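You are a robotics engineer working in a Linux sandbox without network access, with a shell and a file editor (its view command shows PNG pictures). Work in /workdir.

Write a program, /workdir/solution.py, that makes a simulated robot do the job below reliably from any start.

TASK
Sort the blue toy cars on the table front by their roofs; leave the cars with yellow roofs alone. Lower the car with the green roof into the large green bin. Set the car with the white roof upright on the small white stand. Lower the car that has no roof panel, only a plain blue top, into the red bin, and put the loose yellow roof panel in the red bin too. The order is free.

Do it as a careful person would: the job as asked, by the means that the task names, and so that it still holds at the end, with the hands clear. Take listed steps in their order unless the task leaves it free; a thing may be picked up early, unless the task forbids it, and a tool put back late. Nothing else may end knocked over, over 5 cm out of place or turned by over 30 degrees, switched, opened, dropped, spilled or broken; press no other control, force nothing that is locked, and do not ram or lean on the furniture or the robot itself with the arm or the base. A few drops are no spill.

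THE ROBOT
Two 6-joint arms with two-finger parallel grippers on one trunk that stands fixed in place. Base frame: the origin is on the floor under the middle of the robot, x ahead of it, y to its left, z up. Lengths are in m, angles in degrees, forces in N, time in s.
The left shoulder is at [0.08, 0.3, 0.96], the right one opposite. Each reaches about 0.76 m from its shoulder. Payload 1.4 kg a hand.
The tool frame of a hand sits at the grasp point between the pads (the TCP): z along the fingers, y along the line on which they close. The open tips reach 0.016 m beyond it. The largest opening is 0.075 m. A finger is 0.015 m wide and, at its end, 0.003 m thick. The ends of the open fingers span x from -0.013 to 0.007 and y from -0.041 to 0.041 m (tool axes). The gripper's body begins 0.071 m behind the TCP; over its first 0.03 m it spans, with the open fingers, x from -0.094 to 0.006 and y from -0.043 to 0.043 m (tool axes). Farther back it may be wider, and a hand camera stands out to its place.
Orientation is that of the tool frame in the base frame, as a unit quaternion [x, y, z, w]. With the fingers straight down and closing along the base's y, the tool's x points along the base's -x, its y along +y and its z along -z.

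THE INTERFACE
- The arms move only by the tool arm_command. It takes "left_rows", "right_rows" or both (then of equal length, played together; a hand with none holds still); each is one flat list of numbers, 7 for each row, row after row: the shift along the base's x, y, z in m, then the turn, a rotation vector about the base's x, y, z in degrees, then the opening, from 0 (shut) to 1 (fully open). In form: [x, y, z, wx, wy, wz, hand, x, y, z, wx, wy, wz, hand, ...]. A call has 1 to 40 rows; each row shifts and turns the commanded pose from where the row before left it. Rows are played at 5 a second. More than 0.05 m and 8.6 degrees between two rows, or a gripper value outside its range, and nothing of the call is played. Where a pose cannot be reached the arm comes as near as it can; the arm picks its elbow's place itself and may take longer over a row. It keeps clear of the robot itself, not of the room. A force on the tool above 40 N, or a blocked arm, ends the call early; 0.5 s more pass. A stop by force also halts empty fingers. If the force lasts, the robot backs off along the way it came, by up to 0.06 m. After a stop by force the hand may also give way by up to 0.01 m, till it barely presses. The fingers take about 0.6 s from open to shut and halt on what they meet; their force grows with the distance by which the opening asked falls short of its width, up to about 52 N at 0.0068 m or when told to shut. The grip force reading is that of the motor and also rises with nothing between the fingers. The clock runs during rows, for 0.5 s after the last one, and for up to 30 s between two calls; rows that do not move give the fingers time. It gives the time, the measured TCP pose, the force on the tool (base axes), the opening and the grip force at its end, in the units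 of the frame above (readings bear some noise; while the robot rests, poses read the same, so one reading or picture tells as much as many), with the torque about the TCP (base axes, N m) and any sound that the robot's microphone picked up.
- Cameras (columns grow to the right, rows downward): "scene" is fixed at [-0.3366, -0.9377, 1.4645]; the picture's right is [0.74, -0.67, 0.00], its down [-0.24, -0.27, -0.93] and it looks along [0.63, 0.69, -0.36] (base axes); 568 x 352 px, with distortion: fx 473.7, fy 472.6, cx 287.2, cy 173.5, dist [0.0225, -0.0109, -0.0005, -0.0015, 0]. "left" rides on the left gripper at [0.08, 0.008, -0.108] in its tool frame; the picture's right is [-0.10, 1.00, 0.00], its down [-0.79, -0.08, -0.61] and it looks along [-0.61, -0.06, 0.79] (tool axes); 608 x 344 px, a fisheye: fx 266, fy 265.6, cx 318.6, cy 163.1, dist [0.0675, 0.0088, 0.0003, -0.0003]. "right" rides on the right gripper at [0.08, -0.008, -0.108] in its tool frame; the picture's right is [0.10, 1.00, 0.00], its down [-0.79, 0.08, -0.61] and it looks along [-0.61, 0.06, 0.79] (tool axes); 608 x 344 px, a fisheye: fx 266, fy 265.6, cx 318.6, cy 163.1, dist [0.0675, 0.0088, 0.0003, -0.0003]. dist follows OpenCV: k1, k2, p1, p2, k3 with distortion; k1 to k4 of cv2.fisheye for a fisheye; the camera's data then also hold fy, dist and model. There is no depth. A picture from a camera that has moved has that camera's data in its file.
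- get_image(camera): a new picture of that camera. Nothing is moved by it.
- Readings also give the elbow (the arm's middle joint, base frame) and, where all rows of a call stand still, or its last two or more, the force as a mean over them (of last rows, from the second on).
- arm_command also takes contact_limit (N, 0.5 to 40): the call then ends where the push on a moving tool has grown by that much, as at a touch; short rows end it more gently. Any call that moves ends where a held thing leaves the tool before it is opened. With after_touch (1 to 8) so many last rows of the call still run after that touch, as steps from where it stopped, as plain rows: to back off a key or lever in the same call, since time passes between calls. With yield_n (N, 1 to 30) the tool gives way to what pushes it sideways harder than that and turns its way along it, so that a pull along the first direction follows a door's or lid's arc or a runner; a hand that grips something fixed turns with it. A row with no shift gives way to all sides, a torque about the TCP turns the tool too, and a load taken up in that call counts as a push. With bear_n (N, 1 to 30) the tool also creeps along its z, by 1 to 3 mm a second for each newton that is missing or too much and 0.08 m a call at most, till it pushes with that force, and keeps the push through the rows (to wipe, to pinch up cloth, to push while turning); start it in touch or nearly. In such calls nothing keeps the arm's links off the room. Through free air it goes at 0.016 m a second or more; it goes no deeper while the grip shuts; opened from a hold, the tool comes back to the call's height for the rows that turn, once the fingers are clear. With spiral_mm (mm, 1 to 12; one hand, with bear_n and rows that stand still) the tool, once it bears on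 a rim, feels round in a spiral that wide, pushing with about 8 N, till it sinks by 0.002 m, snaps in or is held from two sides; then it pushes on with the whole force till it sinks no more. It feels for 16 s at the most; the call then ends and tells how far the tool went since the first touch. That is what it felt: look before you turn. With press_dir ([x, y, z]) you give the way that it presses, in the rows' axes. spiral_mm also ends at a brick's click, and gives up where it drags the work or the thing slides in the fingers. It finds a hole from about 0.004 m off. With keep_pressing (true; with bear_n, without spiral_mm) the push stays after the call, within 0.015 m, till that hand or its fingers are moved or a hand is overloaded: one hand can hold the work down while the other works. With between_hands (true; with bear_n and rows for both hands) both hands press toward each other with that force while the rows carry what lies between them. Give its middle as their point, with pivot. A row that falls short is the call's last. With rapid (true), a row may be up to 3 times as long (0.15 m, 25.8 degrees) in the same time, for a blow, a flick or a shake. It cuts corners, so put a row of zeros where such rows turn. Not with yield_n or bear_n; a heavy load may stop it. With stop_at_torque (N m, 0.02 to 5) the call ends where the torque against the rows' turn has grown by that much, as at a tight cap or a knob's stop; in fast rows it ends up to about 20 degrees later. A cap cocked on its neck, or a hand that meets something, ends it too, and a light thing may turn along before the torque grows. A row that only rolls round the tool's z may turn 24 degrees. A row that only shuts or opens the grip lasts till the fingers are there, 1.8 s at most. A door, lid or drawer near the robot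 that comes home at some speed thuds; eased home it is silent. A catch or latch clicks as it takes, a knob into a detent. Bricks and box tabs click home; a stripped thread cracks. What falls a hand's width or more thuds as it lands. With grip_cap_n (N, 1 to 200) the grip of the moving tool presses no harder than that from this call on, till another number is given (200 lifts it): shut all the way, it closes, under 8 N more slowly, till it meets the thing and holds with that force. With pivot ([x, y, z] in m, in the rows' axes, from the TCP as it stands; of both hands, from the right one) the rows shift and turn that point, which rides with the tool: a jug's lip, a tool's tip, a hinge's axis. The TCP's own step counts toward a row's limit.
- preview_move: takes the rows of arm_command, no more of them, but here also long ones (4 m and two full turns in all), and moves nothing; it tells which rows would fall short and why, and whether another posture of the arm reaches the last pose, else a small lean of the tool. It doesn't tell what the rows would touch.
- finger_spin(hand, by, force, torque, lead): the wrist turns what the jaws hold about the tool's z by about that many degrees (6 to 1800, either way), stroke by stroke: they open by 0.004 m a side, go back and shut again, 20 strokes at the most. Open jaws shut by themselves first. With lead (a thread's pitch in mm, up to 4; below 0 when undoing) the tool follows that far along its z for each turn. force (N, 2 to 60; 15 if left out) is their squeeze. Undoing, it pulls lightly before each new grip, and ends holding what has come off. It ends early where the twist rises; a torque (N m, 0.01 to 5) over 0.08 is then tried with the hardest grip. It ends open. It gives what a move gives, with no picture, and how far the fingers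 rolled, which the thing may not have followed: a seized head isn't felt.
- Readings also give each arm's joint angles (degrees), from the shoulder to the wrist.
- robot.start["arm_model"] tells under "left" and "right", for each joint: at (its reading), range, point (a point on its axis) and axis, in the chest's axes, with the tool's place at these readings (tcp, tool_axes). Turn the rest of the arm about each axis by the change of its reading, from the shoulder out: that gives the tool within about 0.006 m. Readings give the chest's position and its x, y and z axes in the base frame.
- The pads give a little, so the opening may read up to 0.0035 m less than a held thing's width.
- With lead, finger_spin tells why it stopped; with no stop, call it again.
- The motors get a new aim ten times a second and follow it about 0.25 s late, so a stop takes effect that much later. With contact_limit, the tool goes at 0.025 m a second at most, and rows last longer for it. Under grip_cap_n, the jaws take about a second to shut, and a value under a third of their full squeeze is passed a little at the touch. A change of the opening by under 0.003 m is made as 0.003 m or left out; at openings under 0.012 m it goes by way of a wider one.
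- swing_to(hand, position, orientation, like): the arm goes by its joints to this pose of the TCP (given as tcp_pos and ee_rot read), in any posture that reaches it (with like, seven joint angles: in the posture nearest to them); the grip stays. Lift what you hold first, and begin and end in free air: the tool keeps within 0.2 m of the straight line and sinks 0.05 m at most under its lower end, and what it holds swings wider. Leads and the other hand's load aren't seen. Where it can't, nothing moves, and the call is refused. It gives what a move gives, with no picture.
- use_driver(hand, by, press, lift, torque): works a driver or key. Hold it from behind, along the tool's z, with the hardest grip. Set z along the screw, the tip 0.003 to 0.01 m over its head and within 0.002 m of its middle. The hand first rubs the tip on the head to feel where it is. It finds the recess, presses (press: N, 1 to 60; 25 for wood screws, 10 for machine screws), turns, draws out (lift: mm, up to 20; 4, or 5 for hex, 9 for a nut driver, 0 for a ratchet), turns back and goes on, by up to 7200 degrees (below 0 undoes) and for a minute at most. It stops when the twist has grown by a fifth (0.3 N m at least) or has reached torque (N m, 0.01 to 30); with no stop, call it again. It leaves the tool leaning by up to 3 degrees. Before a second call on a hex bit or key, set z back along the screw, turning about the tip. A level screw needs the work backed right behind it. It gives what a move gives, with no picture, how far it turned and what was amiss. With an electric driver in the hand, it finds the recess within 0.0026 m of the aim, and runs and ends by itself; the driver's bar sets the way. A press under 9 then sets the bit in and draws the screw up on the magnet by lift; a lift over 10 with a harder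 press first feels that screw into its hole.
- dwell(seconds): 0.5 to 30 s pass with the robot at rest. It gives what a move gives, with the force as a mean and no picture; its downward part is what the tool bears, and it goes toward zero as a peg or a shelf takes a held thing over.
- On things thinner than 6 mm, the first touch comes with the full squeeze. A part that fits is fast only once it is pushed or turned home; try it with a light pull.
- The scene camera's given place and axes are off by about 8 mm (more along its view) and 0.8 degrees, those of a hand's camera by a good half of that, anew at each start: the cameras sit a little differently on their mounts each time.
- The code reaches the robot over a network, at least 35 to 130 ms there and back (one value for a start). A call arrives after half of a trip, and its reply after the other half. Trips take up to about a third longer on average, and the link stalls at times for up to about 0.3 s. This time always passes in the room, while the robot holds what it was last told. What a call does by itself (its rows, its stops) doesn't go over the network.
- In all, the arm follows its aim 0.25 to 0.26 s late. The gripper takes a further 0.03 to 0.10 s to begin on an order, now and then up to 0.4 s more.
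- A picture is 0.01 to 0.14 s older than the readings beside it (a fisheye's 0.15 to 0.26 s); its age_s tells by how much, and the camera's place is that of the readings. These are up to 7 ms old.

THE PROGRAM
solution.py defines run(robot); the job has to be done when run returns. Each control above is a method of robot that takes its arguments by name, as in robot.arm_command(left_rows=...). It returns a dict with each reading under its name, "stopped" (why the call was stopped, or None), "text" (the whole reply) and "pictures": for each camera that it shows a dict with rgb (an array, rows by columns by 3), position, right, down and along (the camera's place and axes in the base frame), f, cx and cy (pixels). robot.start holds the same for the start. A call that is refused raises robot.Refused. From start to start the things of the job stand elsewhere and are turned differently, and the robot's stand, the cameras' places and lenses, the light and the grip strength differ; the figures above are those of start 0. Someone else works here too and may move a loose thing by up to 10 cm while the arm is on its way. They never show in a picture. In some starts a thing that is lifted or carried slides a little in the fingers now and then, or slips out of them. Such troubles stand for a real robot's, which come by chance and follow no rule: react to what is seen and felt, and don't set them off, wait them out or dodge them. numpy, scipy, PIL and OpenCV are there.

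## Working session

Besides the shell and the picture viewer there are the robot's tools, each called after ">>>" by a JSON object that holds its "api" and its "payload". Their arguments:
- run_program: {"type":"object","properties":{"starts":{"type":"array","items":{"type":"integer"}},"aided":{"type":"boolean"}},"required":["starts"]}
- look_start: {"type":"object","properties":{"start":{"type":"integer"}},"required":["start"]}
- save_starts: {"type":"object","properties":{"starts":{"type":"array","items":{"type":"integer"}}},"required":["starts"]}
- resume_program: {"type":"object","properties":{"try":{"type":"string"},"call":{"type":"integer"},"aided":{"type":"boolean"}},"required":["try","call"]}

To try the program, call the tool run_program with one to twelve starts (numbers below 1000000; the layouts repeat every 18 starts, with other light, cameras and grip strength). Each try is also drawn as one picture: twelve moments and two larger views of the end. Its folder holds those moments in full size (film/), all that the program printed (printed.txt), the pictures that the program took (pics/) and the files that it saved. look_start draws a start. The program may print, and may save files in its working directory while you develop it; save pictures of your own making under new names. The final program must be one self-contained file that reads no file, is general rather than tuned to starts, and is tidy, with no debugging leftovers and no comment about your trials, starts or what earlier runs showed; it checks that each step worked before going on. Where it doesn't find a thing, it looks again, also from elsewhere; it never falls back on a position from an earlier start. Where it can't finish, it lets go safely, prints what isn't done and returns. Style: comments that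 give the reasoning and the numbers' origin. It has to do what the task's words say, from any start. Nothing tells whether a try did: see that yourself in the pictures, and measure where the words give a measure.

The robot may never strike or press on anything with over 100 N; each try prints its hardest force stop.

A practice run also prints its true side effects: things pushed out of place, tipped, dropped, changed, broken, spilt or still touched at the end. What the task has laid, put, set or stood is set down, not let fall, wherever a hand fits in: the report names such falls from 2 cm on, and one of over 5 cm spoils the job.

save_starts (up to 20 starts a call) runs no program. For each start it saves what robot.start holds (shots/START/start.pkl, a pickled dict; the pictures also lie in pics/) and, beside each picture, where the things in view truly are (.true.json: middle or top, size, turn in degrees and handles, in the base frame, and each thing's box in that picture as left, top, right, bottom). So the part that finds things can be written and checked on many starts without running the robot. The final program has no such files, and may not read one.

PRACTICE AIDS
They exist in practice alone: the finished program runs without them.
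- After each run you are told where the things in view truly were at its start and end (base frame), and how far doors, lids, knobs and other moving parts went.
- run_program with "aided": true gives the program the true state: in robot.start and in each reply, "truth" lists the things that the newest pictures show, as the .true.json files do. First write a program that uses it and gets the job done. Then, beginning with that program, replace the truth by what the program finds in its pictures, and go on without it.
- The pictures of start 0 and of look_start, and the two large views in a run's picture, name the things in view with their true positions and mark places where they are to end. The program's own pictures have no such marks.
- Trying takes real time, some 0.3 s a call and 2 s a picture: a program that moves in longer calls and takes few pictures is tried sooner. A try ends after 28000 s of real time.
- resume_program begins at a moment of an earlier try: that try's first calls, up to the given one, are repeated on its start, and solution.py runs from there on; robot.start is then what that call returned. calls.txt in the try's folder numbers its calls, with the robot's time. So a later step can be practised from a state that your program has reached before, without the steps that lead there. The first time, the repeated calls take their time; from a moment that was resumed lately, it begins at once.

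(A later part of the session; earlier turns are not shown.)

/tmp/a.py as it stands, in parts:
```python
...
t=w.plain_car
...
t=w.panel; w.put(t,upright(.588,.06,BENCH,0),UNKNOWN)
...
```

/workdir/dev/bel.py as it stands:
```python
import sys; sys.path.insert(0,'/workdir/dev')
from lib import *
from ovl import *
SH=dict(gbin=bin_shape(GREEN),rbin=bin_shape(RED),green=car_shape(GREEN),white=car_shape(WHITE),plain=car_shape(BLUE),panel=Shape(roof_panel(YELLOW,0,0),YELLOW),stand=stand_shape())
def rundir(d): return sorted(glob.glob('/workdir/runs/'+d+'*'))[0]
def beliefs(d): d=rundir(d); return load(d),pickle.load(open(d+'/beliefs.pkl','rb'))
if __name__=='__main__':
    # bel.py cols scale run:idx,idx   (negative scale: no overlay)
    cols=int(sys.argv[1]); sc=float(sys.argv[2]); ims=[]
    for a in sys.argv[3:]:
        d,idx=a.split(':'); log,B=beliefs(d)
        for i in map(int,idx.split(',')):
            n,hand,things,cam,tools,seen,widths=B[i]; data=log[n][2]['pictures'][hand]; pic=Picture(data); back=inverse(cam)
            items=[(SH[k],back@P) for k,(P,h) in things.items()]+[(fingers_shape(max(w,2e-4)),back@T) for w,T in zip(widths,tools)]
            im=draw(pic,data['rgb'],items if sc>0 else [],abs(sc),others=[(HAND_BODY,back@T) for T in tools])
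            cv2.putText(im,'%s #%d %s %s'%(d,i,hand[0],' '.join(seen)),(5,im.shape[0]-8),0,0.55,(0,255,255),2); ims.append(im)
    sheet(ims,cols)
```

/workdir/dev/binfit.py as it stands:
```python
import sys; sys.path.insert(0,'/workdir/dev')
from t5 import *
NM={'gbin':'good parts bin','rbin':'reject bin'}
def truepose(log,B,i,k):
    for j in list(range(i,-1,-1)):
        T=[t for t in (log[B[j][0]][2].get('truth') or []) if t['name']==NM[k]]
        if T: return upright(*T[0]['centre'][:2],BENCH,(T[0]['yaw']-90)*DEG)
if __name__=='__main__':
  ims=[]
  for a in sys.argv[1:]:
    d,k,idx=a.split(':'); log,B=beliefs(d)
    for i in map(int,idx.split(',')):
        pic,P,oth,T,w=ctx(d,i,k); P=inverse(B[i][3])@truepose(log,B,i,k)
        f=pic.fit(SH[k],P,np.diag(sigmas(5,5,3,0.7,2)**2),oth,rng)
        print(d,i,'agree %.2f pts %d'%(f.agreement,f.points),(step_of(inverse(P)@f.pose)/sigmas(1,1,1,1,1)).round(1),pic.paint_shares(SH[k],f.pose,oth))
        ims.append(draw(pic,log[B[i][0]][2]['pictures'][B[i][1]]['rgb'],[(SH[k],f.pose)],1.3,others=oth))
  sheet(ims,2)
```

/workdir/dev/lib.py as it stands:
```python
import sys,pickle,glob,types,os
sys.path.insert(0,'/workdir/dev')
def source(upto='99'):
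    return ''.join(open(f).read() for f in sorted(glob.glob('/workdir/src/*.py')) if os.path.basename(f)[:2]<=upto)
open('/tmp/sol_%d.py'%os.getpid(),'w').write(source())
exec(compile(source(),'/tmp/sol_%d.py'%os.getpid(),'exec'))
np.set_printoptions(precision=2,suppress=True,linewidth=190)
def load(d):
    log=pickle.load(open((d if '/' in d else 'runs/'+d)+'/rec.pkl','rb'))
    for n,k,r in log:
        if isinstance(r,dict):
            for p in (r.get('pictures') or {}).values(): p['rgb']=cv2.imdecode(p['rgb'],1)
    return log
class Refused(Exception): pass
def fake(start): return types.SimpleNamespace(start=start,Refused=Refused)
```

>>> {"api": "run_program", "payload": {"starts": [80,88,13,73,74,81,4,7], "aided": true}}

```text
start 80: the program ran to its end; ended at 285 s after 155 calls; force stops 0; side effects: none; picture: runs/032_start80/film.png
truly, at the start (base frame, m): toy car middle [0.475, -0.145, 0.885], turned -90.0 degrees; good parts bin middle [0.506, -0.296, 0.912], turned -89.0 degrees; toy car middle [0.475, -0.47, 0.885], turned -90.0 degrees; car stand top [0.687, -0.008, 0.888], turned -35.0 degrees; toy car middle [0.483, 0.137, 0.885], turned -92.0 degrees; reject bin middle [0.472, 0.352, 0.912], turned -13.0 degrees; car roof middle [0.488, 0.01, 0.853], turned -90.0 degrees; front left wheel middle [0.426, -0.182, 0.867], turned to 0.0 degrees (shut 0.0, open 360.0); car roof middle [0.492, -0.145, 0.911], turned -90.0 degrees; car roof middle [0.492, -0.47, 0.911], turned -90.0 degrees; rear right wheel middle [0.526, -0.108, 0.867], turned to 0.0 degrees (shut 0.0, open 360.0); front right wheel middle [0.426, -0.108, 0.867], turned to 0.0 degrees (shut 0.0, open 360.0); parts tray middle [0.632, -0.45, 0.862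], turned -92.0 degrees; rear left wheel middle [0.526, -0.507, 0.867], turned to 0.0 degrees (shut 0.0, open 360.0); front left wheel middle [0.426, -0.507, 0.867], turned to 0.0 degrees (shut 0.0, open 360.0); start button middle [0.719, -0.285, 0.887], slid to -0.0 (shut 0.0, open 0.003)
truly, at the end (base frame, m): toy car middle [0.505, -0.3, 0.889], turned -96.0 degrees; good parts bin middle [0.506, -0.296, 0.912], turned -89.0 degrees; toy car middle [0.686, -0.007, 0.915], turned -35.0 degrees; toy car middle [0.484, 0.365, 0.889], turned -19.0 degrees; reject bin middle [0.472, 0.352, 0.912], turned -13.0 degrees; car roof middle [0.523, -0.301, 0.915], turned -96.0 degrees; rear right wheel middle [0.465, 0.425, 0.871], turned to -26.2 degrees (shut 0.0, open 360.0); front left wheel middle [0.503, 0.307, 0.871], turned to 2.0 degrees (shut 0.0, open 360.0); rear left wheel middle [0.535, 0.402, 0.871], turned to -8.0 degrees (shut 0.0, open 360.0); toy car middle [0.519, 0.562, 0.904], turned -90.0 degrees
truly, parts that move: front left wheel turns from 0 (shut) to 360 (open) degrees: 0 at the start, 0 to 1.9 on the way, 1.9 at the end; rear right wheel turns from 0 (shut) to 360 (open) degrees: 0 at the start, -26.2 to 0.3 on the way, -26.2 at the end; front right wheel turns from 0 (shut) to 360 (open) degrees: 0 at the start, -0.3 to 19.8 on the way, -0 at the end; rear left wheel turns from 0 (shut) to 360 (open) degrees: 0 at the start, -8 to 0.6 on the way, -8 at the end; front left wheel turns from 0 (shut) to 360 (open) degrees: 0 at the start, 0 to 0 on the way, -0 at the end; start button slides from 0 (shut) to 3 (open) mm: -0 at the start, -0 to -0 on the way, -0 at the end; front right wheel turns from 0 (shut) to 360 (open) degrees: 0.3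 at the start, 0.3 to 0.3 on the way, 0.3 at the end; front right wheel turns from 0 (shut) to 360 (open) degrees: 0 at the start, 0 to 0 on the way, 0 at the end
Done: the car with the green roof has been set down in its place, the green bin
Done: the loose yellow roof panel has been set down in its place, the red bin
Done: the car with no roof panel has been set down in its place, the red bin
Done: the car with the white roof has been set down in its place, the white stand

start 88: the program ran to its end; ended at 323 s after 162 calls; force stops 0; side effects: none; picture: runs/032_start88/film.png
truly, at the start (base frame, m): toy car middle [0.475, -0.045, 0.885], turned -90.0 degrees; good parts bin middle [0.505, -0.2, 0.912], turned -90.0 degrees; toy car middle [0.475, -0.37, 0.885], turned -90.0 degrees; car stand top [0.687, 0.092, 0.888], turned -35.0 degrees; toy car middle [0.507, 0.21, 0.885], turned 60.0 degrees; reject bin middle [0.488, 0.446, 0.912], turned 78.0 degrees; car roof middle [0.488, 0.11, 0.853], turned -90.0 degrees; rear right wheel middle [0.444, 0.204, 0.867], turned to 0.3 degrees (shut 0.0, open 360.0); front left wheel middle [0.426, -0.407, 0.867], turned to 0.0 degrees (shut 0.0, open 360.0); front right wheel middle [0.426, -0.333, 0.867], turned to 0.0 degrees (shut 0.0, open 360.0); bonnet screw middle [0.442, -0.37, 0.893], turned -90.0 degrees; bonnet screw middle [0.536, 0.193, 0.893], turned 60.0 degrees; front right wheel middle [0.531, 0.154, 0.867], turned to 0.3 degrees (shut 0.0, open 360.0); car roof middle [0.492, -0.37, 0.911], turned -90.0 degrees; rear left wheel middle [0.526, -0.407, 0.867], turned to 0.0 degrees (shut 0.0, open 360.0); front right wheel middle [0.426, -0.008, 0.867], turned to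 0.0 degrees (shut 0.0, open 360.0)
truly, at the end (base frame, m): toy car middle [0.507, -0.195, 0.889], turned -84.0 degrees; good parts bin middle [0.505, -0.2, 0.912], turned -90.0 degrees; toy car middle [0.686, 0.092, 0.915], turned -37.0 degrees; car stand top [0.687, 0.092, 0.888], turned -35.0 degrees; reject bin middle [0.488, 0.446, 0.912], turned 78.0 degrees; front left wheel middle [0.462, -0.237, 0.871], turned to 1.3 degrees (shut 0.0, open 360.0); car roof middle [0.524, -0.193, 0.915], turned -84.0 degrees; spare screw middle [0.62, -0.326, 0.858], turned 10.0 degrees
truly, parts that move: rear right wheel turns from 0 (shut) to 360 (open) degrees: 0.3 at the start, -10.6 to 0.3 on the way, -6.2 at the end; front left wheel turns from 0 (shut) to 360 (open) degrees: 0 at the start, -7.7 to 1.3 on the way, 1.3 at the end; front right wheel turns from 0 (shut) to 360 (open) degrees: 0 at the start, 0 to 0 on the way, 0 at the end; front right wheel turns from 0 (shut) to 360 (open) degrees: 0.3 at the start, 0.3 to 0.3 on the way, 0.3 at the end; rear left wheel turns from 0 (shut) to 360 (open) degrees: 0 at the start, -0.7 to 0.3 on the way, -0.7 at the end; front right wheel turns from 0 (shut) to 360 (open) degrees: 0 at the start, 0 to 0 on the way, 0 at the end; front left wheel turns from 0 (shut) to 360 (open) degrees: 0 at the start, 0 to 0 on the way, 0 at the end; front right wheel turns from 0 (shut) to 360 (open) degrees: 0 at the start, -7.3 to 34.1 on the way, 34.1 at the end
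Done: the car with the green roof has been set down in its place, the green bin
Done: the loose yellow roof panel has been set down in its place, the red bin
Done: the car with no roof panel has been set down in its place, the red bin
Done: the car with the white roof has been set down in its place, the white stand

start 13: the program ran to its end; ended at 278 s after 148 calls; force stops 0; side effects: none; picture: runs/032_start13/film.png
truly, at the start (base frame, m): toy car middle [0.475, -0.145, 0.885], turned -90.0 degrees; good parts bin middle [0.505, -0.3, 0.912], turned -90.0 degrees; toy car middle [0.475, -0.47, 0.885], turned -90.0 degrees; car stand top [0.687, -0.008, 0.888], turned -35.0 degrees; toy car middle [0.468, 0.162, 0.885], turned -65.0 degrees; reject bin middle [0.505, 0.394, 0.912], turned 110.0 degrees; car roof middle [0.488, 0.01, 0.853], turned -90.0 degrees; front right wheel middle [0.408, 0.175, 0.867], turned to 0.3 degrees (shut 0.0, open 360.0); front left wheel middle [0.426, -0.182, 0.867], turned to 0.0 degrees (shut 0.0, open 360.0); roof screw middle [0.499, -0.145, 0.912], turned -90.0 degrees; car roof middle [0.492, -0.145, 0.911], turned -90.0 degrees; bonnet screw middle [0.442, -0.145, 0.893], turned -90.0 degrees; car roof middle [0.492, -0.47, 0.911], turned -90.0 degrees; rear right wheel middle [0.526, -0.108, 0.867], turned to 0.0 degrees (shut 0.0, open 360.0); rear right wheel middle [0.499, 0.217, 0.867], turned to 0.3 degrees (shut 0.0, open 360.0); front right wheel middle [0.426, -0.108, 0.867], turned to 0.0 degrees (shut 0.0, open 360.0)
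truly, at the end (base frame, m): toy car middle [0.504, -0.306, 0.889], turned -97.0 degrees; good parts bin middle [0.505, -0.3, 0.912], turned -90.0 degrees; toy car middle [0.687, -0.009, 0.915], turned -35.0 degrees; reject bin middle [0.505, 0.394, 0.912], turned 110.0 degrees; car roof middle [0.521, -0.308, 0.915], turned -97.0 degrees
truly, parts that move: front right wheel turns from 0 (shut) to 360 (open) degrees: 0.3 at the start, 0.3 to 0.3 on the way, 0.3 at the end; front left wheel turns from 0 (shut) to 360 (open) degrees: 0 at the start, -3.1 to 5.7 on the way, 0.4 at the end; rear right wheel turns from 0 (shut) to 360 (open) degrees: 0 at the start, 0 to 0 on the way, 0 at the end; rear right wheel turns from 0 (shut) to 360 (open) degrees: 0.3 at the start, 0.3 to 0.3 on the way, 0.3 at the end; front right wheel turns from 0 (shut) to 360 (open) degrees: 0 at the start, 0 to 0 on the way, 0 at the end; rear right wheel turns from 0 (shut) to 360 (open) degrees: 0 at the start, -7.8 to 0.3 on the way, -0.1 at the end; front right wheel turns from 0 (shut) to 360 (open) degrees: 0 at the start, -6.8 to 22.3 on the way, -0.1 at the end; rear left wheel turns from 0 (shut) to 360 (open) degrees: 0 at the start, -3.4 to 0.3 on the way, -0.1 at the end
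Done: the car with the green roof has been set down in its place, the green bin
Done: the loose yellow roof panel has been set down in its place, the red bin
Done: the car with no roof panel has been set down in its place, the red bin
Done: the car with the white roof has been set down in its place, the white stand

start 73: the program ran to its end; ended at 478 s after 238 calls; force stops 0; side effects: car/roof was dropped, not set down; car roof was let fall 15 cm into its place; picture: runs/032_start73/film.png
truly, at the start (base frame, m): toy car middle [0.575, -0.095, 0.885], turned -90.0 degrees; good parts bin middle [0.604, -0.255, 0.912], turned 90.0 degrees; toy car middle [0.575, -0.42, 0.885], turned -90.0 degrees; car stand top [0.787, 0.042, 0.888], turned -35.0 degrees; toy car middle [0.561, 0.118, 0.888], turned -24.0 degrees; reject bin middle [0.682, 0.392, 0.912], turned 44.0 degrees; car roof middle [0.588, 0.06, 0.853], turned -90.0 degrees; rear right wheel middle [0.548, 0.179, 0.867], turned to -4.7 degrees (shut 0.0, open 360.0); roof screw middle [0.572, 0.142, 0.914], turned -24.0 degrees; front right wheel middle [0.507, 0.088, 0.873], turned to -0.7 degrees (shut 0.0, open 360.0); bonnet screw middle [0.548, 0.089, 0.899], turned -24.0 degrees; rear left wheel middle [0.615, 0.149, 0.867], turned to -0.9 degrees (shut 0.0, open 360.0); front left wheel middle [0.526, -0.457, 0.867], turned to 0.0 degrees (shut 0.0, open 360.0); front left wheel middle [0.574, 0.058, 0.873], turned to 11.6 degrees (shut 0.0, open 360.0); bonnet screw middle [0.542, -0.095, 0.893], turned -90.0 degrees; car roof middle [0.592, -0.42, 0.911], turned -90.0 degrees
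truly, at the end (base frame, m): toy car middle [0.589, -0.248, 0.889], turned -96.0 degrees; good parts bin middle [0.604, -0.255, 0.912], turned 90.0 degrees; toy car middle [0.788, 0.041, 0.915], turned -33.0 degrees; car stand top [0.787, 0.042, 0.888], turned -35.0 degrees; toy car middle [0.678, 0.413, 0.889], turned -135.0 degrees; reject bin middle [0.682, 0.392, 0.912], turned 44.0 degrees; car roof middle [0.606, -0.25, 0.915], turned -96.0 degrees
truly, parts that move: rear right wheel turns from 0 (shut) to 360 (open) degrees: -4.7 at the start, -20.4 to 0.6 on the way, -8.6 at the end; front right wheel turns from 0 (shut) to 360 (open) degrees: -0.7 at the start, -15.2 to 10.9 on the way, -12.5 at the end; rear left wheel turns from 0 (shut) to 360 (open) degrees: -0.9 at the start, -22.7 to 14.2 on the way, -0.8 at the end; front left wheel turns from 0 (shut) to 360 (open) degrees: 0 at the start, 0 to 0 on the way, 0 at the end; front left wheel turns from 0 (shut) to 360 (open) degrees: 11.6 at the start, 11.6 to 11.6 on the way, 11.6 at the end; front left wheel turns from 0 (shut) to 360 (open) degrees: 0 at the start, -14.4 to 49 on the way, 49 at the end; rear right wheel turns from 0 (shut) to 360 (open) degrees: 0 at the start, 0 to 0 on the way, 0 at the end; rear right wheel turns from 0 (shut) to 360 (open) degrees: -4.7 at the start, -4.7 to -4.7 on the way, -4.7 at the end
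the loose yellow roof panel is not in the hand as it should be
Done: the car with the green roof has been set down in its place, the green bin
NOT done as asked: the loose yellow roof panel got to the red bin without being set down there
Done: the car with no roof panel has been set down in its place, the red bin
Done: the car with the white roof has been set down in its place, the white stand

start 74: the program ran to its end; ended at 337 s after 174 calls; force stops 0; side effects: none; picture: runs/032_start74/film.png
truly, at the start (base frame, m): toy car middle [0.475, -0.095, 0.885], turned -90.0 degrees; good parts bin middle [0.505, -0.25, 0.912], turned -90.0 degrees; toy car middle [0.475, -0.42, 0.885], turned -90.0 degrees; car stand top [0.687, 0.042, 0.888], turned -35.0 degrees; toy car middle [0.49, 0.113, 0.885], turned -82.0 degrees; reject bin middle [0.498, 0.354, 0.912], turned 15.0 degrees; car roof middle [0.488, 0.06, 0.853], turned -88.0 degrees; front left wheel middle [0.426, -0.457, 0.867], turned to 0.0 degrees (shut 0.0, open 360.0); front right wheel middle [0.436, 0.142, 0.867], turned to -69.4 degrees (shut 0.0, open 360.0); car roof middle [0.492, -0.42, 0.911], turned -90.0 degrees; front left wheel middle [0.447, 0.069, 0.867], turned to -69.5 degrees (shut 0.0, open 360.0); rear left wheel middle [0.526, -0.457, 0.867], turned to 0.0 degrees (shut 0.0, open 360.0); front left wheel middle [0.473, 0.575, 0.878], turned to 0.1 degrees (shut 0.0, open 360.0); rear left wheel middle [0.546, 0.083, 0.867], turned to -118.0 degrees (shut 0.0, open 360.0); car roof middle [0.532, 0.611, 0.933], turned -90.0 degrees; toy car middle [0.519, 0.612, 0.904], turned -90.0 degrees
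truly, at the end (base frame, m): toy car middle [0.511, -0.254, 0.889], turned -97.0 degrees; good parts bin middle [0.505, -0.25, 0.912], turned -90.0 degrees; toy car middle [0.686, 0.039, 0.915], turned -35.0 degrees; toy car middle [0.503, 0.371, 0.889], turned 11.0 degrees; reject bin middle [0.498, 0.354, 0.912], turned 15.0 degrees; front left wheel middle [0.457, -0.284, 0.871], turned to -0.8 degrees (shut 0.0, open 360.0); roof screw middle [0.498, 0.395, 0.916], turned 11.0 degrees; front right wheel middle [0.476, 0.316, 0.871], turned to -59.8 degrees (shut 0.0, open 360.0); bonnet screw middle [0.509, 0.339, 0.897], turned 11.0 degrees; car roof middle [0.528, -0.256, 0.915], turned -97.0 degrees; rear right wheel middle [0.457, 0.414, 0.871], turned to -100.4 degrees (shut 0.0, open 360.0); rear left wheel middle [0.557, -0.297, 0.871], turned to -1.1 degrees (shut 0.0, open 360.0); spare screw middle [0.62, -0.376, 0.858], turned 10.0 degrees
truly, parts that move: front left wheel turns from 0 (shut) to 360 (open) degrees: 0 at the start, 0 to 0 on the way, 0 at the end; front right wheel turns from 0 (shut) to 360 (open) degrees: -69.4 at the start, -69.4 to 0.5 on the way, -59.8 at the end; front left wheel turns from 0 (shut) to 360 (open) degrees: -69.5 at the start, -70 to -69.5 on the way, -70 at the end; rear left wheel turns from 0 (shut) to 360 (open) degrees: 0 at the start, 0 to 0 on the way, 0 at the end; front left wheel turns from 0 (shut) to 360 (open) degrees: 0.1 at the start, 0.1 to 0.1 on the way, 0.1 at the end; rear left wheel turns from 0 (shut) to 360 (open) degrees: -118 at the start, -118 to -118 on the way, -118 at the end; rear left wheel turns from 0 (shut) to 360 (open) degrees: 0 at the start, -120.8 to 0.1 on the way, -1.1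 at the end; front left wheel turns from 0 (shut) to 360 (open) degrees: 0 at the start, -0.1 to 0 on the way, -0.1 at the end
Done: the car with the green roof has been set down in its place, the green bin
Done: the loose yellow roof panel has been set down in its place, the red bin
Done: the car with no roof panel has been set down in its place, the red bin
Done: the car with the white roof has been set down in its place, the white stand

start 81: the program ran to its end; ended at 383 s after 185 calls; force stops 0; side effects: none; picture: runs/032_start81/film.png
truly, at the start (base frame, m): toy car middle [0.425, -0.095, 0.885], turned -90.0 degrees; good parts bin middle [0.49, -0.243, 0.912], turned 85.0 degrees; toy car middle [0.425, -0.42, 0.885], turned -90.0 degrees; car stand top [0.637, 0.042, 0.888], turned -35.0 degrees; toy car middle [0.441, 0.133, 0.885], turned 81.0 degrees; reject bin middle [0.482, 0.4, 0.912], turned 163.0 degrees; car roof middle [0.438, 0.06, 0.853], turned -90.0 degrees; front right wheel middle [0.376, -0.383, 0.867], turned to 0.0 degrees (shut 0.0, open 360.0); front left wheel middle [0.376, -0.457, 0.867], turned to 0.0 degrees (shut 0.0, open 360.0); car roof middle [0.442, -0.42, 0.911], turned -90.0 degrees; rear left wheel middle [0.476, -0.457, 0.867], turned to 0.0 degrees (shut 0.0, open 360.0); front left wheel middle [0.376, -0.132, 0.867], turned to 0.0 degrees (shut 0.0, open 360.0); spare screw middle [0.57, -0.376, 0.858], turned 10.0 degrees; spare screw middle [0.58, -0.388, 0.859], turned -55.0 degrees; spare screw middle [0.58, -0.406, 0.858], turned -130.0 degrees; parts tray middle [0.582, -0.4, 0.862], turned -92.0 degrees
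truly, at the end (base frame, m): toy car middle [0.496, -0.249, 0.889], turned -101.0 degrees; good parts bin middle [0.49, -0.243, 0.912], turned 85.0 degrees; toy car middle [0.637, 0.045, 0.916], turned -34.0 degrees; car stand top [0.637, 0.042, 0.888], turned -35.0 degrees; reject bin middle [0.482, 0.4, 0.912], turned 163.0 degrees; car roof middle [0.513, -0.252, 0.915], turned -101.0 degrees; rear left wheel middle [0.539, -0.294, 0.871], turned to -2.4 degrees (shut 0.0, open 360.0); front left wheel middle [0.423, 0.575, 0.878], turned to 0.1 degrees (shut 0.0, open 360.0); spare screw middle [0.57, -0.376, 0.858], turned 10.0 degrees; direction switch middle [0.666, -0.415, 1.039], slid to -0.005 (shut -0.005, open 0.005); spare screw middle [0.58, -0.388, 0.859], turned -55.0 degrees; spare screw middle [0.589, -0.375, 0.858], turned -70.0 degrees; spare screw middle [0.58, -0.406, 0.858], turned -130.0 degrees; parts tray middle [0.582, -0.4, 0.862], turned -92.0 degrees; car roof middle [0.482, 0.611, 0.933], turned -90.0 degrees; spare screw middle [0.594, -0.388, 0.858], turned 15.0 degrees
truly, parts that move: front right wheel turns from 0 (shut) to 360 (open) degrees: 0 at the start, -0.8 to 18.7 on the way, 12.1 at the end; front left wheel turns from 0 (shut) to 360 (open) degrees: 0 at the start, 0 to 0 on the way, 0 at the end; rear left wheel turns from 0 (shut) to 360 (open) degrees: 0 at the start, -2.4 to 0.3 on the way, -2.4 at the end; front left wheel turns from 0 (shut) to 360 (open) degrees: 0 at the start, 0 to 0 on the way, 0 at the end; rear right wheel turns from 0 (shut) to 360 (open) degrees: 0.3 at the start, -7.6 to 12.2 on the way, -7.6 at the end; front right wheel turns from 0 (shut) to 360 (open) degrees: 0 at the start, 0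 to 0 on the way, 0 at the end; rear left wheel turns from 0 (shut) to 360 (open) degrees: 0.3 at the start, 0.3 to 0.3 on the way, 0.3 at the end; rear left wheel turns from 0 (shut) to 360 (open) degrees: 0 at the start, 0 to 0 on the way, 0 at the end
Done: the car with the green roof has been set down in its place, the green bin
Done: the loose yellow roof panel has been set down in its place, the red bin
Done: the car with no roof panel has been set down in its place, the red bin
Done: the car with the white roof has been set down in its place, the white stand

start 4: the program ran to its end; ended at 371 s after 192 calls; force stops 0; side effects: none; picture: runs/032_start4/film.png
truly, at the start (base frame, m): toy car middle [0.475, -0.095, 0.885], turned -90.0 degrees; good parts bin middle [0.505, -0.25, 0.912], turned -90.0 degrees; toy car middle [0.475, -0.42, 0.885], turned -90.0 degrees; car stand top [0.687, 0.042, 0.888], turned -35.0 degrees; toy car middle [0.481, 0.142, 0.885], turned 5.0 degrees; reject bin middle [0.474, 0.431, 0.912], turned 1.0 degrees; car roof middle [0.488, 0.06, 0.853], turned -90.0 degrees; rear right wheel middle [0.44, 0.189, 0.867], turned to 0.4 degrees (shut 0.0, open 360.0); front left wheel middle [0.426, -0.457, 0.867], turned to 0.0 degrees (shut 0.0, open 360.0); car roof middle [0.492, -0.42, 0.911], turned -90.0 degrees; front right wheel middle [0.449, 0.089, 0.867], turned to 0.4 degrees (shut 0.0, open 360.0); rear left wheel middle [0.526, -0.457, 0.867], turned to 0.0 degrees (shut 0.0, open 360.0); car roof middle [0.532, 0.611, 0.933], turned -90.0 degrees; toy car middle [0.519, 0.612, 0.904], turned -90.0 degrees; rear left wheel middle [0.572, 0.574, 0.894], turned to 0.1 degrees (shut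 0.0, open 360.0); front left wheel middle [0.426, -0.132, 0.867], turned to 0.0 degrees (shut 0.0, open 360.0)
truly, at the end (base frame, m): toy car middle [0.501, -0.254, 0.889], turned -97.0 degrees; good parts bin middle [0.505, -0.25, 0.912], turned -90.0 degrees; toy car middle [0.688, 0.039, 0.915], turned -36.0 degrees; car stand top [0.687, 0.042, 0.888], turned -35.0 degrees; toy car middle [0.48, 0.435, 0.889], turned -172.0 degrees; reject bin middle [0.477, 0.431, 0.912], turned 1.0 degrees; front left wheel middle [0.448, -0.285, 0.871], turned to -12.8 degrees (shut 0.0, open 360.0); car roof middle [0.518, -0.256, 0.915], turned -97.0 degrees; spare screw middle [0.62, -0.376, 0.858], turned 10.0 degrees
truly, parts that move: rear right wheel turns from 0 (shut) to 360 (open) degrees: 0.4 at the start, -235.2 to 1.7 on the way, -1.2 at the end; front left wheel turns from 0 (shut) to 360 (open) degrees: 0 at the start, 0 to 0 on the way, 0 at the end; front right wheel turns from 0 (shut) to 360 (open) degrees: 0.4 at the start, -173.8 to 27.9 on the way, -2.1 at the end; rear left wheel turns from 0 (shut) to 360 (open) degrees: 0 at the start, 0 to 0 on the way, 0 at the end; rear left wheel turns from 0 (shut) to 360 (open) degrees: 0.1 at the start, 0.1 to 0.1 on the way, 0.1 at the end; front left wheel turns from 0 (shut) to 360 (open) degrees: 0 at the start, 0 to 0 on the way, 0 at the end; rear left wheel turns from 0 (shut) to 360 (open) degrees: 0 at the start, -14.4 to 0.1 on the way, -0 at the end; rear right wheel turns from 0 (shut) to 360 (open) degrees: 0.4 at the start, 0.4 to 0.4 on the way, 0.4 at the end
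the left arm was stopped: stopped in row 5 (left hand): the held thing left the tool; the commanded pose is now the measured one
Done: the car with the green roof has been set down in its place, the green bin
Done: the loose yellow roof panel has been set down in its place, the red bin
Done: the car with no roof panel has been set down in its place, the red bin
Done: the car with the white roof has been set down in its place, the white stand

start 7: the program ran to its end; ended at 331 s after 182 calls; force stops 0; side effects: none; picture: runs/032_start7/film.png
truly, at the start (base frame, m): toy car middle [0.475, -0.045, 0.885], turned -90.0 degrees; good parts bin middle [0.505, -0.2, 0.912], turned -90.0 degrees; toy car middle [0.475, -0.37, 0.885], turned -90.0 degrees; car stand top [0.687, 0.092, 0.888], turned -35.0 degrees; toy car middle [0.414, 0.157, 0.885], turned 116.0 degrees; reject bin middle [0.527, 0.476, 0.912], turned -97.0 degrees; car roof middle [0.487, 0.108, 0.853], turned -88.0 degrees; front left wheel middle [0.442, 0.211, 0.867], turned to -281.5 degrees (shut 0.0, open 360.0); bonnet screw middle [0.444, 0.171, 0.893], turned 116.0 degrees; rear left wheel middle [0.352, 0.167, 0.867], turned to -270.3 degrees (shut 0.0, open 360.0); front left wheel middle [0.426, -0.407, 0.867], turned to 0.0 degrees (shut 0.0, open 360.0); front right wheel middle [0.426, -0.333, 0.867], turned to 0.0 degrees (shut 0.0, open 360.0); roof screw middle [0.393, 0.146, 0.912], turned 116.0 degrees; front right wheel middle [0.475, 0.145, 0.867], turned to -255.5 degrees (shut 0.0, open 360.0); rear right wheel middle [0.385, 0.101, 0.867], turned to -304.7 degrees (shut 0.0, open 360.0); car roof middle [0.492, -0.37, 0.911], turned -90.0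 degrees
truly, at the end (base frame, m): toy car middle [0.506, -0.194, 0.889], turned -84.0 degrees; good parts bin middle [0.505, -0.2, 0.912], turned -90.0 degrees; toy car middle [0.684, 0.091, 0.915], turned -35.0 degrees; reject bin middle [0.527, 0.476, 0.912], turned -97.0 degrees; front left wheel middle [0.461, -0.236, 0.871], turned to 4.2 degrees (shut 0.0, open 360.0); car roof middle [0.523, -0.192, 0.915], turned -84.0 degrees; spare screw middle [0.62, -0.326, 0.858], turned 10.0 degrees
truly, parts that move: front left wheel turns from 0 (shut) to 360 (open) degrees: -281.5 at the start, -281.5 to -281.5 on the way, -281.5 at the end; rear left wheel turns from 0 (shut) to 360 (open) degrees: -270.3 at the start, -275.3 to 0.3 on the way, -0.1 at the end; front left wheel turns from 0 (shut) to 360 (open) degrees: 0 at the start, 0 to 0 on the way, 0 at the end; front right wheel turns from 0 (shut) to 360 (open) degrees: 0 at the start, 0 to 0 on the way, 0 at the end; front right wheel turns from 0 (shut) to 360 (open) degrees: -255.5 at the start, -255.5 to -255.4 on the way, -255.4 at the end; rear right wheel turns from 0 (shut) to 360 (open) degrees: -304.7 at the start, -315.8 to 0 on the way, -313.5 at the end; front right wheel turns from 0 (shut) to 360 (open) degrees: 0 at the start, -255.5 to 0.4 on the way, -237.5 at the end; rear left wheel turns from 0 (shut) to 360 (open) degrees: 0 at the start, 0 to 0 on the way, 0 at the end
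Done: the car with the green roof has been set down in its place, the green bin
Done: the loose yellow roof panel has been set down in its place, the red bin
Done: the car with no roof panel has been set down in its place, the red bin
Done: the car with the white roof has been set down in its place, the white stand
```

```bash
cd /workdir; export OMP_NUM_THREADS=1; for d in runs/032*; do echo $d $(grep HELPER $d/trace.txt | tr '\n' ' '); done; grep -n -A22 "TAKE panel" runs/032_start73/trace.txt | cut -c1-150; cat dev/calls.py; cat dev/moves.py
```

```text
runs/032_start13 HELPER ok own True HELPER ok own True HELPER ok own True
runs/032_start4 HELPER ok own True HELPER ok own True HELPER ok own True
runs/032_start7 HELPER ok own True HELPER ok own True HELPER ok own False
runs/032_start73 HELPER ok own True HELPER FAIL own True HELPER ok own False HELPER ok own True HELPER ok own False HELPER ok own False
runs/032_start74 HELPER ok own True HELPER ok own True HELPER ok own True
runs/032_start80 HELPER ok own True HELPER ok own True HELPER ok own True HELPER ok own True
runs/032_start81 HELPER ok own True HELPER ok own True HELPER ok own False HELPER ok own False
runs/032_start88 HELPER ok own True HELPER ok own False HELPER ok own True
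41:TAKE panel
42-  look#29 call 81 l tcp [0.587 0.069 0.916] w 75.0 stand panel
43-  look#30 call 83 l tcp [0.588 0.071 0.876] w 75.0 stand panel
44-  look#31 call 89 l tcp [0.579 0.073 0.9  ] w 42.5 stand panel
45-SET_DOWN panel
46-  look#32 call 91 l tcp [0.707 0.375 1.02 ] w 42.5 rbin panel
47-  look#33 call 93 r tcp [0.541 0.147 1.025] w 74.5 rbin panel
48-TROUBLE the right arm was stopped: stopped in row 2 (left hand): the held thing left the tool; the commanded pose is now the measured one
49-HELPER FAIL own True
50-  look#34 call 98 l tcp [0.708 0.381 0.9  ] w 0.0
51-TROUBLE the loose yellow roof panel is not in the hand as it should be
52-  look#35 call 106 l tcp [0.571 0.408 1.045] w 75.0 rbin panel
53-  look#36 call 108 l tcp [0.572 0.411 1.045] w 75.0 rbin panel
54-  look#37 call 111 r tcp [ 0.52  -0.113  1.005] w 74.5 gbin plain stand
55-clear 57 5 plan plain left cost 78 width 52 lean 49  -> 
56-clear 35 8 plan plain left cost 63 width 52 lean 59 bench -> 
57-clear 51 50 plan plain left cost 4 width 52 lean 52  -> bench
58-TAKE plain
59-  look#38 call 116 l tcp [ 0.603 -0.075  0.954] w 75.0 gbin plain stand
60-  look#39 call 124 l tcp [ 0.604 -0.076  0.919] w 75.0 plain gbin stand
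61-  look#40 call 127 l tcp [ 0.605 -0.075  0.923] w 75.0 plain gbin stand
62-  look#41 call 131 l tcp [ 0.61  -0.075  0.946] w 50.6 plain gbin stand
63-SET_DOWN plain
import sys; sys.path.insert(0,'/workdir/dev')
from bel import *
log=load(rundir(sys.argv[1])); a,b=int(sys.argv[2]),int(sys.argv[3])
for i in range(a,b+1):
    n,k,r=log[i]
    if n=='get_image': print(i,'img',k['camera']); continue
    h=[x for x in HANDS if x+'_rows' in k][0]; rows=np.reshape(k[h+'_rows'],(-1,7))
    print(i,'t %.1f'%r['time'],h[0],len(rows),'rows d',(rows[:,:3].sum(0)/MM).round(1),'rot',rows[:,3:6].sum(0).round(1),'op %.2f'%rows[-1,6],'tcp',np.round(np.array(r[h+'_tcp_pos'])/MM,1),'w %.1f g %.0f'%(r[h+'_gripper_width']/MM,r[h+'_gripper_force']),'F',np.round(r[h+'_wrist_force']),(r['stopped'] or '')[:40])
import sys; sys.path.insert(0,'/workdir/dev')
from bel import *
# true and believed places of one thing over the looks: moves.py run thing a b
log,B=beliefs(sys.argv[1]); k=sys.argv[2]
for i in range(int(sys.argv[3]),min(len(B),int(sys.argv[4])+1)):
    n,hand,things,cam,tools,seen,widths=B[i]
    if k not in things: print(i,'unknown'); continue
    P=things[k][0]; c=moved(P,SH[k].middle[None])[0]
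    T=[t for t in (log[n][2].get('truth') or []) if t['name']=={'gbin':'good parts bin','rbin':'reject bin','stand':'car stand','panel':'car roof'}.get(k,'toy car')]
    t=min(T,key=lambda t:norm(np.array(t.get('centre',t.get('top')))-c)) if T else None
    print(i,hand[0],k in seen,things[k][1],(c/MM).round(),'hd %.0f tilt %.0f'%(heading_of(P)/DEG,np.arccos(P[2,2])/DEG),'true',t and (np.array(t.get('centre',t.get('top')))/MM,t.get('yaw',90)-90,t.get('tilt')))
```

```bash
cd /workdir; export OMP_NUM_THREADS=1; python dev/calls.py 032_start73 82 99; python - <<'E'
import sys; sys.path.insert(0,'dev')
from bel import *
log,B=beliefs('032_start73')
for n in range(85,98):
    r=log[n][2]; print(n,log[n][0],r.get('time'),r.get('left_gripper_width'),r.get('left_gripper_force'),[ (t['centre'],t.get('tilt')) for t in r.get('truth') or [] if t['name']=='car roof' and t['centre'][1]>0 and t['centre'][1]<0.5])
print(log[95][2]['text'][:900])
E
python dev/bel.py 2 -1 032_start73:30,31,32,33
```

```text
82 t 173.3 l 4 rows d [  1.3   2.9 -41.9] rot [1.6 2.2 0.4] op 1.00 tcp [591.5  74.5 876.2] w 75.0 g 0 F [-15.   3.   0.] 
83 img left
84 t 174.8 l 3 rows d [ 0.  -0.  -9.5] rot [0.  0.4 0.3] op 1.00 tcp [592.7  74.3 874.1] w 75.0 g 0 F [0. 0. 3.] 
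85 t 175.5 l 1 rows d [ 0.  0. -6.] rot [0. 0. 0.] op 1.00 tcp [592.1  73.2 873.4] w 75.0 g 0 F [ 7. -1.  6.] 
86 t 176.3 l 1 rows d [ 0.   0.  -5.4] rot [0. 0. 0.] op 1.00 tcp [592.   73.1 872.9] w 75.0 g 0 F [9. 0. 7.] 
87 t 177.8 l 4 rows d [0. 0. 0.] rot [0. 0. 0.] op 0.00 tcp [584.   73.1 870.2] w 42.5 g 54 F [3. 0. 6.] 
88 t 179.2 l 3 rows d [-6.3 -1.2 53.4] rot [-2.4  0.3 -0.3] op 0.00 tcp [583.6  75.2 900.2] w 42.5 g 54 F [11. -2.  1.] 
89 img left
90 t 185.7 l 27 rows d [124.3 307.2 131.6] rot [  3.5 -38.1  30.2] op 0.00 tcp [ 710.   380.9 1023. ] w 42.5 g 54 F [-0. -0. -0.] 
91 img left
92 t 191.8 r 26 rows d [ 278.6  448.3 -103.9] rot [-49.5 -42.4 102.2] op 1.00 tcp [ 544.8  145.2 1025.4] w 74.5 g 0 F [-5. -6. -2.] 
93 img right
94 t 193.0 r 27 rows d [-278.6 -447.9  103.9] rot [  48.8   43.  -102.8] op 1.00 tcp [ 547.   138.7 1026.4] w 74.5 g 0 F [-3. -5. -2.] stopped in row 2 (left hand): the held t
95 t 196.9 l 15 rows d [   0.1    5.6 -135.8] rot [-6.  18.7  8. ] op 0.00 tcp [711.6 384.6 895.5] w 0.0 g 43 F [2. 0. 2.] 
96 t 197.6 l 1 rows d [0.4 1.1 8.5] rot [ 0.4 -0.6 -0.2] op 0.00 tcp [710.4 384.3 898. ] w 0.0 g 44 F [-6. -2. -1.] 
97 t 198.4 l 1 rows d [1.2 1.3 5.7] rot [ 0.2 -0.8 -0.1] op 0.00 tcp [712.  386.7 900.8] w 0.0 g 43 F [-4. -2. -0.] 
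98 img left
99 t 199.9 l 4 rows d [0. 0. 0.] rot [0. 0. 0.] op 0.00 tcp [712.  386.9 900.8] w 0.0 g 43 F [ 0. -1.  0.] 
85 arm_command 175.5 0.075 0.0 [([0.587, 0.06, 0.853], 0)]
86 arm_command 176.3 0.075 0.1 [([0.587, 0.06, 0.853], 0)]
87 arm_command 177.8 0.0425 54.0 [([0.58, 0.055, 0.854], 6)]
88 arm_command 179.2 0.0425 53.7 [([0.579, 0.056, 0.882], 6)]
89 get_image None None None [([0.579, 0.056, 0.882], 5)]
90 arm_command 185.7 0.0425 54.4 [([0.724, 0.364, 1.006], 33)]
91 get_image None None None [([0.724, 0.364, 1.006], 33)]
92 arm_command 191.8 0.0425 54.5 [([0.724, 0.365, 1.007], 33)]
93 get_image None None None [([0.724, 0.365, 1.007], 33)]
94 arm_command 193.0 0.0 42.9 [([0.721, 0.327, 0.857], 0)]
95 arm_command 196.9 0.0 42.9 [([0.721, 0.327, 0.857], 0)]
96 arm_command 197.6 0.0 43.6 [([0.721, 0.327, 0.857], 0)]
97 arm_command 198.4 0.0 43.1 [([0.721, 0.327, 0.857], 0)]
time: 196.9
left_tcp_pos: [0.7116, 0.3846, 0.8955]
left_ee_rot: [0.848, -0.447, 0.265, -0.102]
left_wrist_force: [1.6, 0.1, 2.4]
left_wrist_torque: [-0.01, 0.01, -0.01]
left_gripper_width: 0.0
left_gripper_force: 42.9
left_joint angles: [-13.6, 70.4, 0.0, 25.7, 52.7, 79.1, 113.9]
left_elbow: [0.3211, 0.3629, 1.0492]
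right_tcp_pos: [0.5468, 0.139, 1.0265]
right_ee_rot: [0.786, -0.417, 0.209, -0.406]
right_wrist_force: [-3.1, -3.8, -1.4]
right_wrist_torque: [0.02, 0.05, 0.0]
right_gripper_width: 0.0745
right_gripper_force: 0.0
right_joint angles: [48.6, 49.9, 0.0, 45.2, 31.4, 101.2, -81.2]
right_elbow: [0.207, -0.1329, 1.1299]
left joints allow a turn about the tool's z of: [0.0, 0.0]
chest position: [0.0, 0.0001, 0.96]
chest axes: [[1.0, 0.0, 0.0], [0.0, 1.0, 0.0], [0.0, 0.0, 1.0]]
```

View /workdir/v/a.png

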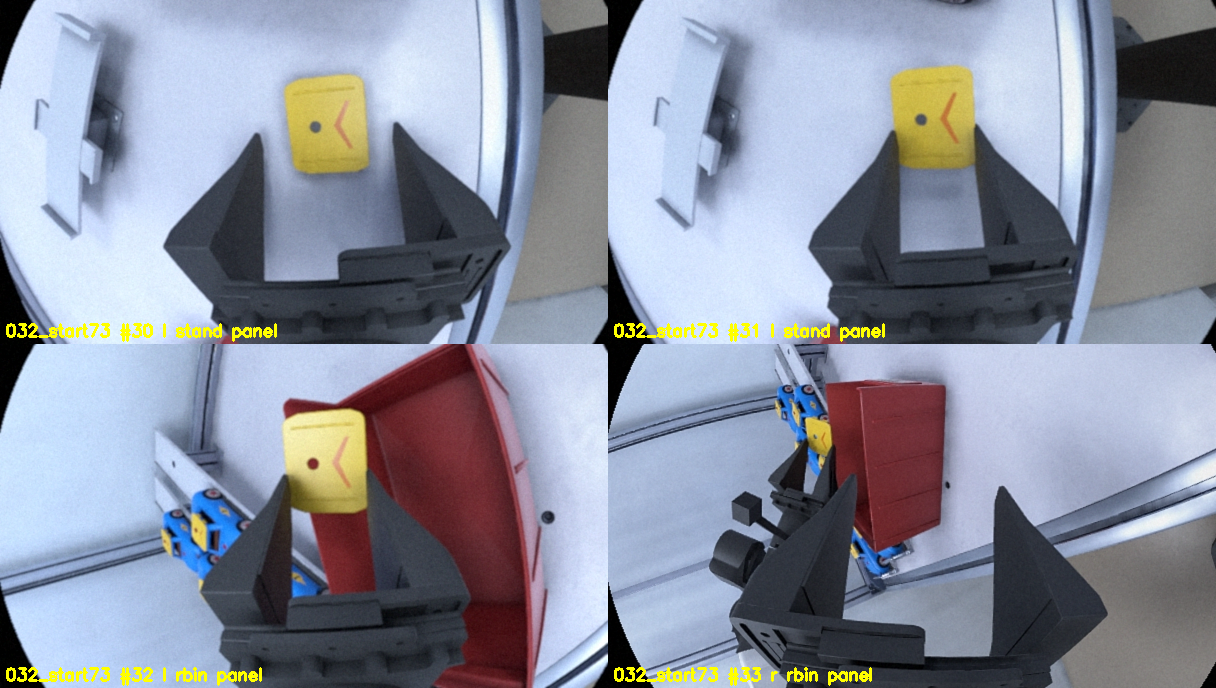

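```bash
cd /workdir; export OMP_NUM_THREADS=1; for s in 7 73 81 88; do echo $s; grep -B2 "own False" runs/032_start$s/trace.txt | cut -c1-110; done; python dev/pin.py 032_start7 032_start81 032_start88
```

```text
7
  look#42 call 116 l tcp [0.511 0.473 1.071] w 50.7 plain stand
  look#43 call 118 r tcp [0.46  0.226 1.027] w 67.7 rbin plain
HELPER ok own False
73
  look#42 call 133 l tcp [0.666 0.396 1.074] w 50.6 plain
  look#43 call 135 r tcp [0.544 0.148 1.028] w 74.5 rbin plain
HELPER ok own False
--
  look#46 call 143 l tcp [0.667 0.389 1.071] w 50.6 plain
  look#47 call 145 r tcp [0.542 0.152 1.026] w 74.5 rbin plain
HELPER ok own False
  look#48 call 148 l tcp [0.647 0.377 1.073] w 50.6 plain
  look#49 call 150 r tcp [0.541 0.15  1.025] w 74.5 rbin plain
HELPER ok own False
81
  look#42 call 116 l tcp [0.466 0.377 1.069] w 50.6 plain
  look#43 call 118 r tcp [0.407 0.152 1.025] w 67.8 rbin plain
HELPER ok own False
  look#44 call 121 l tcp [0.489 0.369 1.071] w 50.6 plain
  look#45 call 123 r tcp [0.441 0.14  1.03 ] w 67.8 rbin plain
HELPER ok own False
88
  look#25 call 68 l tcp [0.487 0.444 1.006] w 43.9 plain panel stand
  look#26 call 70 r tcp [0.425 0.2   1.033] w 67.8 rbin plain
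HELPER ok own False
032_start7 | #13 green own 1.00 53 sd 4 1 | #14 green HELP 0.99 80 sd 1 1 | #31 panel own 1.00 111 sd 3 0 | #32 panel HELP 0.95 106 sd 1 1 | #42 plain own 1.00 50 sd 50 1 | #43 plain HELP 0.92 92 sd 1 1
032_start73 | #13 green own 0.89 50 sd 4 1 | #14 green HELP 0.95 112 sd 1 1 | #32 panel own 1.00 64 sd 1 2 | #33 panel HELP 0.90 85 sd 1 1 | #42 plain own 0.98 42 sd 50 2 | #43 plain HELP 0.89 96 sd 1 1 | #44 plain own 1.00 58 sd 5 2 | #45 plain HELP 0.91 99 sd 1 1 | #46 plain own 0.98 45 sd 16 2 | #47 plain HELP 0.92 98 sd 1 1 | #48 plain own 0.98 41 sd 50 3 | #49 plain HELP 0.94 102 sd 1 1
032_start74 | #13 green own 1.00 54 sd 3 1 | #14 green HELP 0.95 80 sd 1 1 | #31 panel own 0.97 100 sd 2 1 | #32 panel HELP 0.85 112 sd 1 1 | #42 plain own 0.95 55 sd 3 1 | #43 plain HELP 0.95 121 sd 1 1
032_start81 | #13 green own 1.00 68 sd 3 1 | #14 green HELP 0.93 76 sd 1 1 | #31 panel own 0.93 118 sd 2 1 | #32 panel HELP 0.98 121 sd 1 1 | #42 plain own 0.97 36 sd 50 1 | #43 plain HELP 0.91 106 sd 1 1 | #44 plain own 0.97 33 sd 50 3 | #45 plain HELP 0.94 110 sd 1 1
032_start88 | #13 green own 0.76 41 sd 4 1 | #14 green HELP 0.99 75 sd 1 1 | #25 panel own 1.00 92 sd 50 1 | #26 panel HELP 1.00 122 sd 1 1 | #36 plain own 1.00 62 sd 2 1 | #37 plain HELP 0.99 128 sd 1 1
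```

```bash
cd /workdir; export OMP_NUM_THREADS=1; python dev/bel.py 2 1 032_start7:42 032_start73:42 032_start81:42 032_start88:25
```

```text
(no output)
```

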